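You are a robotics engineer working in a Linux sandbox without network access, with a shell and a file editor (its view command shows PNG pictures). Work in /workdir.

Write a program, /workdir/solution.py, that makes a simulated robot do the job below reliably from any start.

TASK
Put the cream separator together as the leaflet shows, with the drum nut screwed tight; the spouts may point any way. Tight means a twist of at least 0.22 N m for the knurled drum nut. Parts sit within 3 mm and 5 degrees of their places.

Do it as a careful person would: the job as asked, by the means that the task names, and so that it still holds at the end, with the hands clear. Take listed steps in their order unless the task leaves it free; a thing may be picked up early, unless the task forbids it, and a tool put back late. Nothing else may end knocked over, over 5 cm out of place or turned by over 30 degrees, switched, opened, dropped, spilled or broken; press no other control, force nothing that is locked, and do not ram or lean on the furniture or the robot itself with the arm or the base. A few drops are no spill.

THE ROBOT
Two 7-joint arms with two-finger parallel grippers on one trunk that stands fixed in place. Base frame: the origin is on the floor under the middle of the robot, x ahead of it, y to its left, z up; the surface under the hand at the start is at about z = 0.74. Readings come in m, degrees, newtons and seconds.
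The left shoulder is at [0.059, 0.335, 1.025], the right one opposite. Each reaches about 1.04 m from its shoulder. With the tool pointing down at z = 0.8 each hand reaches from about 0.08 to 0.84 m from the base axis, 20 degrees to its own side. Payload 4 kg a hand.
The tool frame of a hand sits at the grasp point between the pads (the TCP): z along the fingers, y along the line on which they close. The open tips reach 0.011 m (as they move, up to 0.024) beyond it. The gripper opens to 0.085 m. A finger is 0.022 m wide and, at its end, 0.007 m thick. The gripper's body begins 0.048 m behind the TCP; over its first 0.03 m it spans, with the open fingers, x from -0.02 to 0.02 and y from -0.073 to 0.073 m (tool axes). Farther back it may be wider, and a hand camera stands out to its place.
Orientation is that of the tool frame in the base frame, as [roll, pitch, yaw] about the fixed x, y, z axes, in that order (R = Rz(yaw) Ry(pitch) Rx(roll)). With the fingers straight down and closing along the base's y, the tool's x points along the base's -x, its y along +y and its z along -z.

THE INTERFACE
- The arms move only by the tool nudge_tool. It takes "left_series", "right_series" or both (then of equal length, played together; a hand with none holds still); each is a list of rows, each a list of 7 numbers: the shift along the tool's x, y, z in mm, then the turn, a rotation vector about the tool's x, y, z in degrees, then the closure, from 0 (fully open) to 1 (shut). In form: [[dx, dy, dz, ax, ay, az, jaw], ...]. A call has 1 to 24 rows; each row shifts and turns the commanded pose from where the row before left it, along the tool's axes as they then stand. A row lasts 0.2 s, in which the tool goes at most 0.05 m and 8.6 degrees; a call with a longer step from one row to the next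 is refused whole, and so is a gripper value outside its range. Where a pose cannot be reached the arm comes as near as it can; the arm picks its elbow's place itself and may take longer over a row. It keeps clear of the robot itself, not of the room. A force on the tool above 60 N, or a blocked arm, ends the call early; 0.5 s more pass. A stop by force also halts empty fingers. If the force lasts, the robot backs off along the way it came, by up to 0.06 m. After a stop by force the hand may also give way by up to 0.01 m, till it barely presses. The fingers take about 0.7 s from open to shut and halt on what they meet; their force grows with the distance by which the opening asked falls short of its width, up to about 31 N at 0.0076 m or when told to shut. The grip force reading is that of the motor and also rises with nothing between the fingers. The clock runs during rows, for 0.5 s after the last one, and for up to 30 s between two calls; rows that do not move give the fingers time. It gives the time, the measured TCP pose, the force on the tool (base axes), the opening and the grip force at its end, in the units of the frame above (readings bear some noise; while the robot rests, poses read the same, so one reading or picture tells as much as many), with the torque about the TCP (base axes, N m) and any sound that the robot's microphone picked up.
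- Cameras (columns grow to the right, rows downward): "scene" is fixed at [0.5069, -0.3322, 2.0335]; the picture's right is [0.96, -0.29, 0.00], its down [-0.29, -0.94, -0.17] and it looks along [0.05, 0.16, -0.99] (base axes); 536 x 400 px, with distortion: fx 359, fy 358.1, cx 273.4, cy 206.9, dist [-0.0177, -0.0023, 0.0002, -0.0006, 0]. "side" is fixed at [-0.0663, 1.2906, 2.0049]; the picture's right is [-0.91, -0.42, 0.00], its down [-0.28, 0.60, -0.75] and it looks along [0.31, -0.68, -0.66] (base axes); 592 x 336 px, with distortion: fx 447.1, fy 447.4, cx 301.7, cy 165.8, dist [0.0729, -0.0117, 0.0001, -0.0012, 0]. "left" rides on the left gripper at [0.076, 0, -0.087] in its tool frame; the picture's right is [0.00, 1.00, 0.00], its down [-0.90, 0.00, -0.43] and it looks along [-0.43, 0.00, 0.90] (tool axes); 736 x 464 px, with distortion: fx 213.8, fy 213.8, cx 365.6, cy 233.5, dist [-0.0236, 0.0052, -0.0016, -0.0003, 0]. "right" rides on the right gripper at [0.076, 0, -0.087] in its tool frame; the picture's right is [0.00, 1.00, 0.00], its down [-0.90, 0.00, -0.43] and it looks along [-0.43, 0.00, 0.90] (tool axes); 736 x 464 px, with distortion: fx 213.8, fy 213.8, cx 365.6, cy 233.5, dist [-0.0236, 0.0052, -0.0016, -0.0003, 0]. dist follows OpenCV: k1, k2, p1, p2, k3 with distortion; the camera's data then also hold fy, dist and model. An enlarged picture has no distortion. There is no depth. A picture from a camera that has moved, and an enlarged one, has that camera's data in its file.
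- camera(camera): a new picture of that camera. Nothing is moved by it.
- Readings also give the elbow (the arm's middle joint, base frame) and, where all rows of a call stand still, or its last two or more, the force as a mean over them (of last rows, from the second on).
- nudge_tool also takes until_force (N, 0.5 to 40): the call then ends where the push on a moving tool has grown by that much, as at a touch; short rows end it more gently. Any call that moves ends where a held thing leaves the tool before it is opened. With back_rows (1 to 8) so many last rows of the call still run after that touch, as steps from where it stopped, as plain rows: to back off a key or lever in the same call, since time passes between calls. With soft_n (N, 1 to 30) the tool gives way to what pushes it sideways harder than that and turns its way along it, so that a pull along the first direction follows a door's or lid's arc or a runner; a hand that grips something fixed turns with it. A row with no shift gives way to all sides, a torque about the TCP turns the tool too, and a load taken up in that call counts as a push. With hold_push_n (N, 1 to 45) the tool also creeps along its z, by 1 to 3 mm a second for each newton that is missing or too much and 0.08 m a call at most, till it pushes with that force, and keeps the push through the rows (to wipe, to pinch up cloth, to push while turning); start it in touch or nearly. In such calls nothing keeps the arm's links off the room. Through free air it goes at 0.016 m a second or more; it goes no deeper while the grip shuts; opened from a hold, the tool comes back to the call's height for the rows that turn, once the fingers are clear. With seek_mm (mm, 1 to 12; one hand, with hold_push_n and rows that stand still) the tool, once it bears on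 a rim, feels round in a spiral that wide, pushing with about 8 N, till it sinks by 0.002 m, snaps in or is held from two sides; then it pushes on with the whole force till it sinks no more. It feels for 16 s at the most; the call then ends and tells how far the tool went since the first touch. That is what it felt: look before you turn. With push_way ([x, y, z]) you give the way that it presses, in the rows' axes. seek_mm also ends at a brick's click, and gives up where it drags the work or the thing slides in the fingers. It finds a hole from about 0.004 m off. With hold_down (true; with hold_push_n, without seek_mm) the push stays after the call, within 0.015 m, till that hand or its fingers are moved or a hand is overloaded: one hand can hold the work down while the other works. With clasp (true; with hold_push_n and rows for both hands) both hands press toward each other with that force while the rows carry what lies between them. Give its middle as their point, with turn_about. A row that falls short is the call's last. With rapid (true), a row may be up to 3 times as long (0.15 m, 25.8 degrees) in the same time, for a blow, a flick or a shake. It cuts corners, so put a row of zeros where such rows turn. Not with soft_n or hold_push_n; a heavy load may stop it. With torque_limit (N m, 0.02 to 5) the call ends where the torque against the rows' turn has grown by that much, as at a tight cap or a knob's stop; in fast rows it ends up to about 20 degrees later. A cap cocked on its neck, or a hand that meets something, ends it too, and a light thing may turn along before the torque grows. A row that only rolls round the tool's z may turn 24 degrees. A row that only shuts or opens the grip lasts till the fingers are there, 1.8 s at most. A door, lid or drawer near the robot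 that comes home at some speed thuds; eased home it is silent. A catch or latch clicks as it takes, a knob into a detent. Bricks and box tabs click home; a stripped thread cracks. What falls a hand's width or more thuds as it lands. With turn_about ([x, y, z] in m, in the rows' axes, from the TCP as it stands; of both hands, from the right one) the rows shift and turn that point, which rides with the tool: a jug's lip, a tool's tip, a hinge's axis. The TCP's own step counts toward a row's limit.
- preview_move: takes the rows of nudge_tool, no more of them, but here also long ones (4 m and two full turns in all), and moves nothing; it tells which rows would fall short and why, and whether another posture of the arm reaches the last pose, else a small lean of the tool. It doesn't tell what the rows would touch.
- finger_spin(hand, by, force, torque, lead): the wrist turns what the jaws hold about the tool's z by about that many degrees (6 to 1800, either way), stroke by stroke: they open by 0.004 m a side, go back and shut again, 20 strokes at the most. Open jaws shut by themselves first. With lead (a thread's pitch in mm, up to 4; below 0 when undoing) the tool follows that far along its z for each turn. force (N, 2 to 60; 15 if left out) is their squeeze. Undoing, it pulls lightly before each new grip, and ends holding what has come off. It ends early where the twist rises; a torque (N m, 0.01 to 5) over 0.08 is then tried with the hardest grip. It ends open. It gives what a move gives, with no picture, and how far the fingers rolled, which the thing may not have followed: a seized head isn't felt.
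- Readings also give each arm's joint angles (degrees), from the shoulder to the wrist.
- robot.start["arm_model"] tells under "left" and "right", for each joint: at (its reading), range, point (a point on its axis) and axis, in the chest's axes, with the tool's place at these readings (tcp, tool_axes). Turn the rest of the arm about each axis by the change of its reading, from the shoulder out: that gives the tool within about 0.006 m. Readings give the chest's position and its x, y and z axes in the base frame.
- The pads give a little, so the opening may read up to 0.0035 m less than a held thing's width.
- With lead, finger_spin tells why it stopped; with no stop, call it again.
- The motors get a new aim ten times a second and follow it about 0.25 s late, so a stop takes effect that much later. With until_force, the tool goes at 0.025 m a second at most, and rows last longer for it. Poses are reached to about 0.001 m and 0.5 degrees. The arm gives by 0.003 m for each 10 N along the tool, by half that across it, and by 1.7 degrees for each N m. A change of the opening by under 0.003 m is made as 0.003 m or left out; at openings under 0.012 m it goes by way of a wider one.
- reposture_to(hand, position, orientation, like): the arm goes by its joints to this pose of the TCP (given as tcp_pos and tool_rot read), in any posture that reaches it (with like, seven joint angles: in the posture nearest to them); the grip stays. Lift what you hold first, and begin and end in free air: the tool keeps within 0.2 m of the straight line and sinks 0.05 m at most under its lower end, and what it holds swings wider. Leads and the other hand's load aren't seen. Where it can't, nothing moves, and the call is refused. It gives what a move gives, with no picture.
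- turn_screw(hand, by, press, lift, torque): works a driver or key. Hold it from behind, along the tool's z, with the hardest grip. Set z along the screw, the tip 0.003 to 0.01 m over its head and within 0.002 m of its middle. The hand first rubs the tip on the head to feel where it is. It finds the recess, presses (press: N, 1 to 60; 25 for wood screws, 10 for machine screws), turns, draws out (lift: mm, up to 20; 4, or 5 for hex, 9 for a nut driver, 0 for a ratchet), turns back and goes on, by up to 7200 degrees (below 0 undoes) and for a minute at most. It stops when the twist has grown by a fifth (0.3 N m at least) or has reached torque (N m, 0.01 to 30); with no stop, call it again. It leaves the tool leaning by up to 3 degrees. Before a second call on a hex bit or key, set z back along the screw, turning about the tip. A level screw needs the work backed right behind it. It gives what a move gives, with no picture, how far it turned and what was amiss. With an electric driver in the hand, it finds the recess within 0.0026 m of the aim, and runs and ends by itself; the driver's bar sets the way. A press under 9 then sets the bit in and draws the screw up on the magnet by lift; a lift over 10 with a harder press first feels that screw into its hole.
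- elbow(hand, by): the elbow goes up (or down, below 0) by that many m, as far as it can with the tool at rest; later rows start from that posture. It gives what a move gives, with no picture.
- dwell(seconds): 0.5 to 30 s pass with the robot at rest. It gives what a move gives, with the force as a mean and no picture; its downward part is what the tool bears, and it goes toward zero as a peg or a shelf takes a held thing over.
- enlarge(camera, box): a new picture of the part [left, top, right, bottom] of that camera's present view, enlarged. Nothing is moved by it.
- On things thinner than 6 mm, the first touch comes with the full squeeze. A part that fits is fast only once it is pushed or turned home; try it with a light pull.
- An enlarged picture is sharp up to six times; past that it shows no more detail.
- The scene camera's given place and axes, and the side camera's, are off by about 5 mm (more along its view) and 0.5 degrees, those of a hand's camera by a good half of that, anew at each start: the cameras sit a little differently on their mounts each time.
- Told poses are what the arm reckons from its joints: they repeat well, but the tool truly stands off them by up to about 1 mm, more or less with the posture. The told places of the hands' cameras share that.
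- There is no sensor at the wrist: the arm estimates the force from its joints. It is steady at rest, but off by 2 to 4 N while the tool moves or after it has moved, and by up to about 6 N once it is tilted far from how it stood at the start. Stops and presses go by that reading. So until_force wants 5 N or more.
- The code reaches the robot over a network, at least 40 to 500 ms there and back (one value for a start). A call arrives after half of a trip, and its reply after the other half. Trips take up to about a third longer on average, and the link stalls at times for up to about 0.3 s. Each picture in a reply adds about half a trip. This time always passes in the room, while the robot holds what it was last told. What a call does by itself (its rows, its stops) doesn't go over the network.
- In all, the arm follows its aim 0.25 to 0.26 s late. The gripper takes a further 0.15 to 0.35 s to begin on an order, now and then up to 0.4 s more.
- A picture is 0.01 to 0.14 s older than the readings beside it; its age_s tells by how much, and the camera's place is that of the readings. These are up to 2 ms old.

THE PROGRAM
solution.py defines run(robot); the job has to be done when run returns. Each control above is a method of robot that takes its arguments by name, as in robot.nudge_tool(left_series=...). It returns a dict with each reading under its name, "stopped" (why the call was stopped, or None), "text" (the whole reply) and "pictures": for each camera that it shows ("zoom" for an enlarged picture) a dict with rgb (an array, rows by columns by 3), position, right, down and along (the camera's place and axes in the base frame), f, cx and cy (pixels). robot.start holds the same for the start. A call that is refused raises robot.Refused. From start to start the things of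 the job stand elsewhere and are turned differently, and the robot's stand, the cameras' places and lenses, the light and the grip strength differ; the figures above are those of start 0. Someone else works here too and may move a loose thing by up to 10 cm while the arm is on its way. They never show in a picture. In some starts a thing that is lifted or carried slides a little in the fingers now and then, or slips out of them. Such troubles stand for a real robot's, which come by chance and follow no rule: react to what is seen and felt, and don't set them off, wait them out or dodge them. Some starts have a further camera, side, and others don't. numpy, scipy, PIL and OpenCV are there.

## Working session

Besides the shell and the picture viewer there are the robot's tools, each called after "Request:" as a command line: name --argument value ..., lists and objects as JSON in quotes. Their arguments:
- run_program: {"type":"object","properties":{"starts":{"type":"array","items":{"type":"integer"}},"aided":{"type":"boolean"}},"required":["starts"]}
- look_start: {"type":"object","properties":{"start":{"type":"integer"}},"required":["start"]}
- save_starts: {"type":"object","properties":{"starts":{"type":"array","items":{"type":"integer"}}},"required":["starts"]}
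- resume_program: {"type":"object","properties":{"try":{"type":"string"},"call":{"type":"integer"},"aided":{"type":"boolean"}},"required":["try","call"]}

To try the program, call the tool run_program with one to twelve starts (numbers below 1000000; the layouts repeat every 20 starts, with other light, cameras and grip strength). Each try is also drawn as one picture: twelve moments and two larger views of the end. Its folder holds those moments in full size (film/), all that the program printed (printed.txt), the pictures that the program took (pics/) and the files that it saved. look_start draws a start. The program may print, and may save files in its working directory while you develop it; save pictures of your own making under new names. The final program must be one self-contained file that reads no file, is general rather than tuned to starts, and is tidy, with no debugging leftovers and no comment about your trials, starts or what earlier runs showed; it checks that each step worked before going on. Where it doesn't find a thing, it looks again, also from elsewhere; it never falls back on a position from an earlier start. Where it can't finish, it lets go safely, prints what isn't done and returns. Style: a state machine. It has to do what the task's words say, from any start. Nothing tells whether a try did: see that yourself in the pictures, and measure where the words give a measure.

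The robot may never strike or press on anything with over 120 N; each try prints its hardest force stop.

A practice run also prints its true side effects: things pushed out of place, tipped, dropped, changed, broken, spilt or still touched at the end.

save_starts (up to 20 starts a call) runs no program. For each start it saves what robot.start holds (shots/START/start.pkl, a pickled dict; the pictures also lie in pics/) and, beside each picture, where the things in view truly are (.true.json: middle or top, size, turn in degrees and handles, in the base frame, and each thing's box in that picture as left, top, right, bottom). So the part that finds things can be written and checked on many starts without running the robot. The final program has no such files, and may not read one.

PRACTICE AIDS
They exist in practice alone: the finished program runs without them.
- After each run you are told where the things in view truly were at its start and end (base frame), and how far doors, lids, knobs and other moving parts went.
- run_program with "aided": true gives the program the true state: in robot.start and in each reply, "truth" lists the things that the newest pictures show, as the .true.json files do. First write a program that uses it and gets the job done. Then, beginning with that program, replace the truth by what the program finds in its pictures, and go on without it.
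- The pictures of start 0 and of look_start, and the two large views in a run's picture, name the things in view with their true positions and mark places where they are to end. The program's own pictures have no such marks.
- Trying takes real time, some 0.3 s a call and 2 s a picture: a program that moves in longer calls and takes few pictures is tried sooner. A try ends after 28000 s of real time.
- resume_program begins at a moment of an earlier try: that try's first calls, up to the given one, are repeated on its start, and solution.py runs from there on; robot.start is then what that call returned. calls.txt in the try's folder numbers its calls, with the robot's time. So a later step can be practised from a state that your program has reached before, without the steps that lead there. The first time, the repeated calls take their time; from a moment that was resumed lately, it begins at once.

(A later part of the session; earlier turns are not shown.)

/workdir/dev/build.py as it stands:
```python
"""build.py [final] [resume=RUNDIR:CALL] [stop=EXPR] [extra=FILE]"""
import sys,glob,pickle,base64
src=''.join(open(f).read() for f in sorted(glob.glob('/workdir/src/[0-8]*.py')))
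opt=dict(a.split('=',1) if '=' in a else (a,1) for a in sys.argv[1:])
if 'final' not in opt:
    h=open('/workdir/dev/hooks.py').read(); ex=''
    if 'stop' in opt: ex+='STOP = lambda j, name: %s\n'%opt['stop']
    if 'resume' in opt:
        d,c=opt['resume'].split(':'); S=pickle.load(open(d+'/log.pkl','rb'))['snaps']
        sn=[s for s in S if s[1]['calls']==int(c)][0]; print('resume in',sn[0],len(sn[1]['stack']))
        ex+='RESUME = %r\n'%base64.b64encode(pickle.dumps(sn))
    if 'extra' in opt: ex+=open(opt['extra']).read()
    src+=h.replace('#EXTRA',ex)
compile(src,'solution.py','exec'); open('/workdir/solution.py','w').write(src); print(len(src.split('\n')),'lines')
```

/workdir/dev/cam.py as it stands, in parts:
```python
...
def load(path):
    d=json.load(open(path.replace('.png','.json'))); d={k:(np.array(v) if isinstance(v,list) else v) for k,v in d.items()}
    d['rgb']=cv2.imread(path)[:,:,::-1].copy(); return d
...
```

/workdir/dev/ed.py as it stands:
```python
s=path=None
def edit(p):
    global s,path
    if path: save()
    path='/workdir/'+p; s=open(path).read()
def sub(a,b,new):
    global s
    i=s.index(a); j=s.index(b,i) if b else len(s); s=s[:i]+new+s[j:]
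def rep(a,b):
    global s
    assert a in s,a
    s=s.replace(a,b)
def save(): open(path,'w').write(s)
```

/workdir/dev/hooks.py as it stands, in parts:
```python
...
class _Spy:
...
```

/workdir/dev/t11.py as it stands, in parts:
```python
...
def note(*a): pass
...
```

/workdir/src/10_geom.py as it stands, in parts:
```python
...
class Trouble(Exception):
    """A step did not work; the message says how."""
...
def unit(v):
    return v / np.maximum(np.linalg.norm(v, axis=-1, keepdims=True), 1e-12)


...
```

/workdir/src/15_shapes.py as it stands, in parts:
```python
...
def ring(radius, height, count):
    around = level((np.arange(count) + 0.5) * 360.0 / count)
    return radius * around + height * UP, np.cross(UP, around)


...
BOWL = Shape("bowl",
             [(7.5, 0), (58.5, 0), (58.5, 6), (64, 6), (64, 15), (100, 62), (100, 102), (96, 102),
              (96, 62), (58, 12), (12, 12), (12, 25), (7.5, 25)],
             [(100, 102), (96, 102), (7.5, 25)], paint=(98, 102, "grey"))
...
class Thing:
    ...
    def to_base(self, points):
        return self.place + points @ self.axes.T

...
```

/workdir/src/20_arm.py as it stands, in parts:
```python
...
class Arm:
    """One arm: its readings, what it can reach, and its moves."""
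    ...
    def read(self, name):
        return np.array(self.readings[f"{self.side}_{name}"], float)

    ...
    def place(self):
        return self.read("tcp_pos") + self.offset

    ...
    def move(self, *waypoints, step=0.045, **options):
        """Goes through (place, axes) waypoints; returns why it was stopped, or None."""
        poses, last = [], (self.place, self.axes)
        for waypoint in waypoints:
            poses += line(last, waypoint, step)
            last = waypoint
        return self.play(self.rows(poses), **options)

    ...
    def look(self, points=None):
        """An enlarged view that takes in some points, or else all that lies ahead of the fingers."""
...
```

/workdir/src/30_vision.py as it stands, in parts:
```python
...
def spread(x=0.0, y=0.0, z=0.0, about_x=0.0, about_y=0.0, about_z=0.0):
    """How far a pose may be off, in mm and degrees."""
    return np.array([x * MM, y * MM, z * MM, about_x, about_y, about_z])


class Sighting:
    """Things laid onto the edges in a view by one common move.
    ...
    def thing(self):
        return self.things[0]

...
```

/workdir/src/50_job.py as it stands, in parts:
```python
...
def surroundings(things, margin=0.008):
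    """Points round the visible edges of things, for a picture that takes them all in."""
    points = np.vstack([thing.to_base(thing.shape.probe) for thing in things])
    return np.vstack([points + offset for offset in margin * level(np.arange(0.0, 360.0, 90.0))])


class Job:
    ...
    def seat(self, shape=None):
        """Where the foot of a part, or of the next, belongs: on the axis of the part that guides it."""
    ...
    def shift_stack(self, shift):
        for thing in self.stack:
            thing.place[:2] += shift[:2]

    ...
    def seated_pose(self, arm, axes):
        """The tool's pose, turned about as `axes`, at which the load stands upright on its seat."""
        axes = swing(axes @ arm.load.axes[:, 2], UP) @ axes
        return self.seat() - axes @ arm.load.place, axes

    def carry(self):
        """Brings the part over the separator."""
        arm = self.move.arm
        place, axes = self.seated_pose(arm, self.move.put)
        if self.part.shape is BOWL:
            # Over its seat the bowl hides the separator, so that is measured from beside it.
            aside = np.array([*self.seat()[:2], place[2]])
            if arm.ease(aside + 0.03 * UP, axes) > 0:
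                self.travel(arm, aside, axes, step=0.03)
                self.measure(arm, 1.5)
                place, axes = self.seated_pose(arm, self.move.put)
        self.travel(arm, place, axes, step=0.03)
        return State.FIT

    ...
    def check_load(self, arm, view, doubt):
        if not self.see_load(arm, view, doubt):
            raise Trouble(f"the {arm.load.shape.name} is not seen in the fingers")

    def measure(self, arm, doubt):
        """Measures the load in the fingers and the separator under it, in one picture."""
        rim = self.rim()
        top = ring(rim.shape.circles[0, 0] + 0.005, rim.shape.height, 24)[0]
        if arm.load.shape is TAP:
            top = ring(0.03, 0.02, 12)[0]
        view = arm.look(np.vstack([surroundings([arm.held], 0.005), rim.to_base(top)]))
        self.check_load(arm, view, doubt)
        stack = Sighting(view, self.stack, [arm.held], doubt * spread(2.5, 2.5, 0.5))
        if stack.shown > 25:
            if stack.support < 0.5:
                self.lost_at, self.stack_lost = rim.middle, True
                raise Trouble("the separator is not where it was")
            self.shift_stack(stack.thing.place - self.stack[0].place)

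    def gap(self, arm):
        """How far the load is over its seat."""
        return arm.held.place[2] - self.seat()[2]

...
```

View /workdir/dev/o.png

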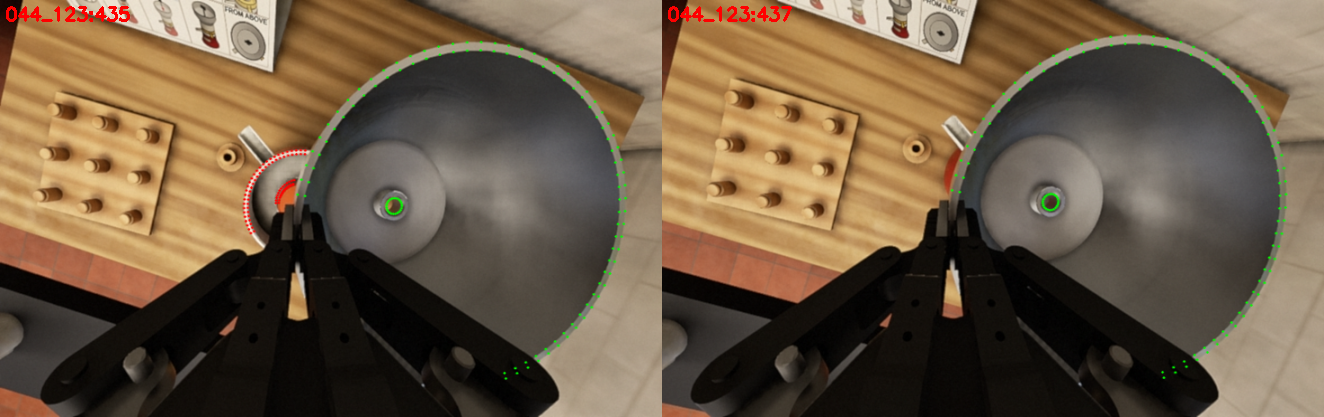

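```bash
cd /workdir && python3 - <<'E'
import json,glob
f=glob.glob('shots/*/*scene*.true.json')+glob.glob('shots/*/pics/*scene*.true.json')
d=json.load(open(f[0])); print(f[0]); print(json.dumps(d)[:1500])
E
cat > dev/x_truth.py <<'E'
_T={}
_WIDE={"separator motor base":0,"white skim spout":30.5,"yellow cream spout":23,"float chamber":0,"orange float":0,"milk hopper":0,"black tap key":0}
def _truth(out):
    tr=out.get("truth") or []
    if isinstance(tr,dict): tr=tr.get("things",list(tr.values()))
    for t in tr:
        if t.get("name") in _WIDE:
            p=np.array(t.get("middle") or t.get("top"))*1e3; a=np.radians(t.get("turned",t.get("turn",0))-90)
            _T[t["name"]]=p-_WIDE[t["name"]]*np.array([np.cos(a),np.sin(a),0])
    m=_T.get("separator motor base")
    if m is not None and len(_J["job"].stack)>=14:
        j=_J["job"]; s=" ".join("%s(%+.1f %+.1f %.0f)"%(k.split()[1],*(p-m)[:2],p[2]) for k,p in _T.items() if np.linalg.norm((p-m)[:2])<12 and "motor" not in k)
        note("   TRUTH",s,"| motor est-true",j.stack[0].place[:2]*1e3-m[:2])
_ga=_Spy.__getattr__
def _ga2(s,n):
    g=_ga(s,n)
    def h(**k):
        out=g(**k)
        if n=="enlarge":
            try: _truth(out)
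            except Exception: note(traceback.format_exc(), str(out.get("truth"))[:600])
        return out
    return h
_Spy.__getattr__=_ga2
_lg=Arm.let_go
def _lg2(self,opening):
    j=_J["job"]
    if len(j.stack)>=14:
        h=self.held; note("   before release: held-seat",(h.place-j.seat())*1e3,"tilt %.1f"%h.tilt,"hand dir",unit((self.place-h.place)[:2])); self.look()
    _lg(self,opening)
    if len(j.stack)>=14: note("   after release"); self.look()
Arm.let_go=_lg2
E
grep -n "== CHOOSE 14" runs/044_start1{19,23,25}/out.txt
```

```text
shots/3/pics/000_scene.true.json
{"time_s": 0.0, "things": [{"name": "separator motor base", "centre": [0.613, -0.205, 0.796], "size": [0.172, 0.172, 0.112], "yaw": -5.0, "tilt": 0, "foot_top_z": [0.74, 0.852], "box": [267, 198, 314, 245]}, {"name": "drum base", "centre": [0.444, -0.022, 0.787], "size": [0.08, 0.08, 0.093], "yaw": -97.0, "tilt": 0, "foot_top_z": [0.74, 0.833], "box": [223, 173, 244, 194]}, {"name": "brass distributor", "centre": [0.596, -0.38, 0.768], "size": [0.056, 0.053, 0.057], "yaw": 150.0, "tilt": 0, "foot_top_z": [0.74, 0.797], "box": [289, 262, 304, 279]}, {"name": "cone disc", "centre": [0.421, 0.282, 0.771], "size": [0.058, 0.058, 0.017], "yaw": -86.0, "tilt": 0, "foot_top_z": [0.763, 0.78], "box": [202, 100, 218, 113]}, {"name": "cone disc", "centre": [0.427, 0.194, 0.771], "size": [0.058, 0.058, 0.017], "yaw": -86.0, "tilt": 0, "foot_top_z": [0.763, 0.78], "box": [209, 120, 225, 135]}, {"name": "cone disc", "centre": [0.433, 0.106, 0.771], "size": [0.058, 0.058, 0.017], "yaw": -86.0, "tilt": 0, "foot_top_z": [0.763, 0.78], "box": [215, 142, 231, 157]}, {"name": "cone disc", "centre": [0.509, 0.288, 0.771], "size": [0.058, 0.058, 0.017], "yaw": -86.0, "tilt": 0, "foot_top_z": [0.763, 0.78], "box": [225,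 98, 235, 106]}, {"name": "cone disc", "centre": [0.515, 0.2, 0.771], "size": [0.058, 0.058, 0.017], "yaw": -86.0, "tilt": 0, "foot_top_z": [0.763, 0.78], "box": [231, 115, 248, 128]}, {"name": "cone disc", "centre": [0.521, 0.112, 0.771], "size": [0.058, 0.058, 0.017], "yaw": -86.0
runs/044_start119/out.txt:421: 722.2 #307 == CHOOSE 14 
runs/044_start123/out.txt:465: 673.1 #349 == CHOOSE 14 
runs/044_start125/out.txt:496: 817.4 #394 == CHOOSE 14 
```

```bash
cd /workdir && sed -i 's/t.get("middle") or t.get("top")/t["centre"]/; s/t.get("turned",t.get("turn",0))/t["yaw"]/' dev/x_truth.py && cat > /tmp/e.py <<'E'
exec(open('/workdir/dev/ed.py').read())
edit('src/50_job.py')
sub('''    def measure(self, arm, doubt):''','''    def gap(self, arm):''','''    def rim_points(self):
        """Points round the top of the separator, for a picture that takes it in."""
        rim = self.rim()
        if rim.shape is BOWL:
            return rim.to_base(ring(0.03, 0.02, 12)[0])
        return rim.to_base(ring(rim.shape.circles[0, 0] + 0.005, rim.shape.height, 24)[0])

    def see_stack(self, arm, view, doubt):
        """Measures the separator, if enough of it shows beside the load."""
        stack = Sighting(view, self.stack, [arm.held], doubt * spread(2.5, 2.5, 0.5))
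        if stack.shown > 25:
            if stack.support < 0.5:
                self.lost_at, self.stack_lost = self.rim().middle, True
                raise Trouble("the separator is not where it was")
            self.shift_stack(stack.thing.place - self.stack[0].place)

    def measure(self, arm, doubt):
        """Measures the load in the fingers and the separator under it, in one picture."""
        view = arm.look(np.vstack([surroundings([arm.held], 0.005), self.rim_points()]))
        self.check_load(arm, view, doubt)
        if arm.load.shape is not BOWL:
            self.see_stack(arm, view, doubt)

''')
rep('''                self.measure(arm, 1.5)
                place, axes = self.seated_pose(arm, self.move.put)
''','''                self.measure(arm, 1.5)
                self.see_stack(arm, arm.look(self.rim_points()), 0.8)
                place, axes = self.seated_pose(arm, self.move.put)
''')
save()
E
python3 /tmp/e.py && python3 dev/build.py resume=runs/044_start123:349 extra=dev/x_truth.py
```

```text
resume in CHOOSE 14
2375 lines
```

Request:
resume_program --try "044_start123" --call 349 --aided true

```text
start 123: the program ran to its end; ended at 1615 s after 489 calls; force stops 0; side effects: none; picture: runs/045_start123/film.png
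truly, at the start (base frame, m): separator motor base middle [0.613, -0.205, 0.796], turned -5.0 degrees; drum base middle [0.444, -0.022, 0.787], turned -97.0 degrees; brass distributor middle [0.596, -0.381, 0.768], turned 150.0 degrees; cone disc middle [0.421, 0.282, 0.771], turned -86.0 degrees; cone disc middle [0.427, 0.194, 0.771], turned -86.0 degrees; cone disc middle [0.433, 0.106, 0.771], turned -86.0 degrees; cone disc middle [0.509, 0.288, 0.771], turned -86.0 degrees; cone disc middle [0.515, 0.2, 0.771], turned -86.0 degrees; cone disc middle [0.521, 0.112, 0.771], turned -86.0 degrees; cone disc middle [0.597, 0.294, 0.771], turned -86.0 degrees; cone disc middle [0.603, 0.206, 0.771], turned -86.0 degrees; blue parting cone middle [0.609, 0.118, 0.776], turned -86.0 degrees; drum hood middle [0.387, -0.282, 0.774], turned 107.0 degrees; white skim spout middle [0.393, -0.541, 0.756], turned 147.0 degrees; yellow cream spout middle [0.856, -0.595, 0.756], turned 34.0 degrees; float chamber middle [0.593, -0.644, 0.774], turned 102.0 degrees
truly, at the end (base frame, m): separator motor base middle [0.613, -0.205, 0.796], turned -5.0 degrees; drum base middle [0.613, -0.205, 0.875], turned -98.0 degrees; brass distributor middle [0.614, -0.205, 0.869], turned 147.0 degrees; cone disc middle [0.615, -0.205, 0.879], turned -112.0 degrees; cone disc middle [0.614, -0.205, 0.867], turned -89.0 degrees; cone disc middle [0.615, -0.204, 0.856], turned -88.0 degrees; cone disc middle [0.614, -0.205, 0.875], turned -99.0 degrees; cone disc middle [0.614, -0.205, 0.864], turned -100.0 degrees; cone disc middle [0.615, -0.204, 0.852], turned -85.0 degrees; cone disc middle [0.615, -0.204, 0.871], turned -77.0 degrees; cone disc middle [0.614, -0.205, 0.86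], turned -87.0 degrees; blue parting cone middle [0.614, -0.205, 0.888], turned -90.0 degrees; drum hood middle [0.613, -0.205, 0.875], turned 105.0 degrees; white skim spout middle [0.629, -0.176, 0.865], turned 148.0 degrees; yellow cream spout middle [0.627, -0.223, 0.888], turned 35.0 degrees; float chamber middle [0.615, -0.205, 0.933], turned 101.0 degrees
Not put together: tap. Last trouble: the separator is not to be found.
stack 19 ['#456 the bowl sticks 7 mm over its seat', '#476 the bowl sticks 7 mm over its seat', '#498 the separator is not where it was', '#524 the bowl sticks 5 mm over its seat', '#544 the bowl sticks 5 mm over its seat', '#585 the separator is not where it was', '#636 the separator is not to be found', '#684 the separator is not to be found', '#733 the separator is not to be found', '#781 the separator is not to be found']
```

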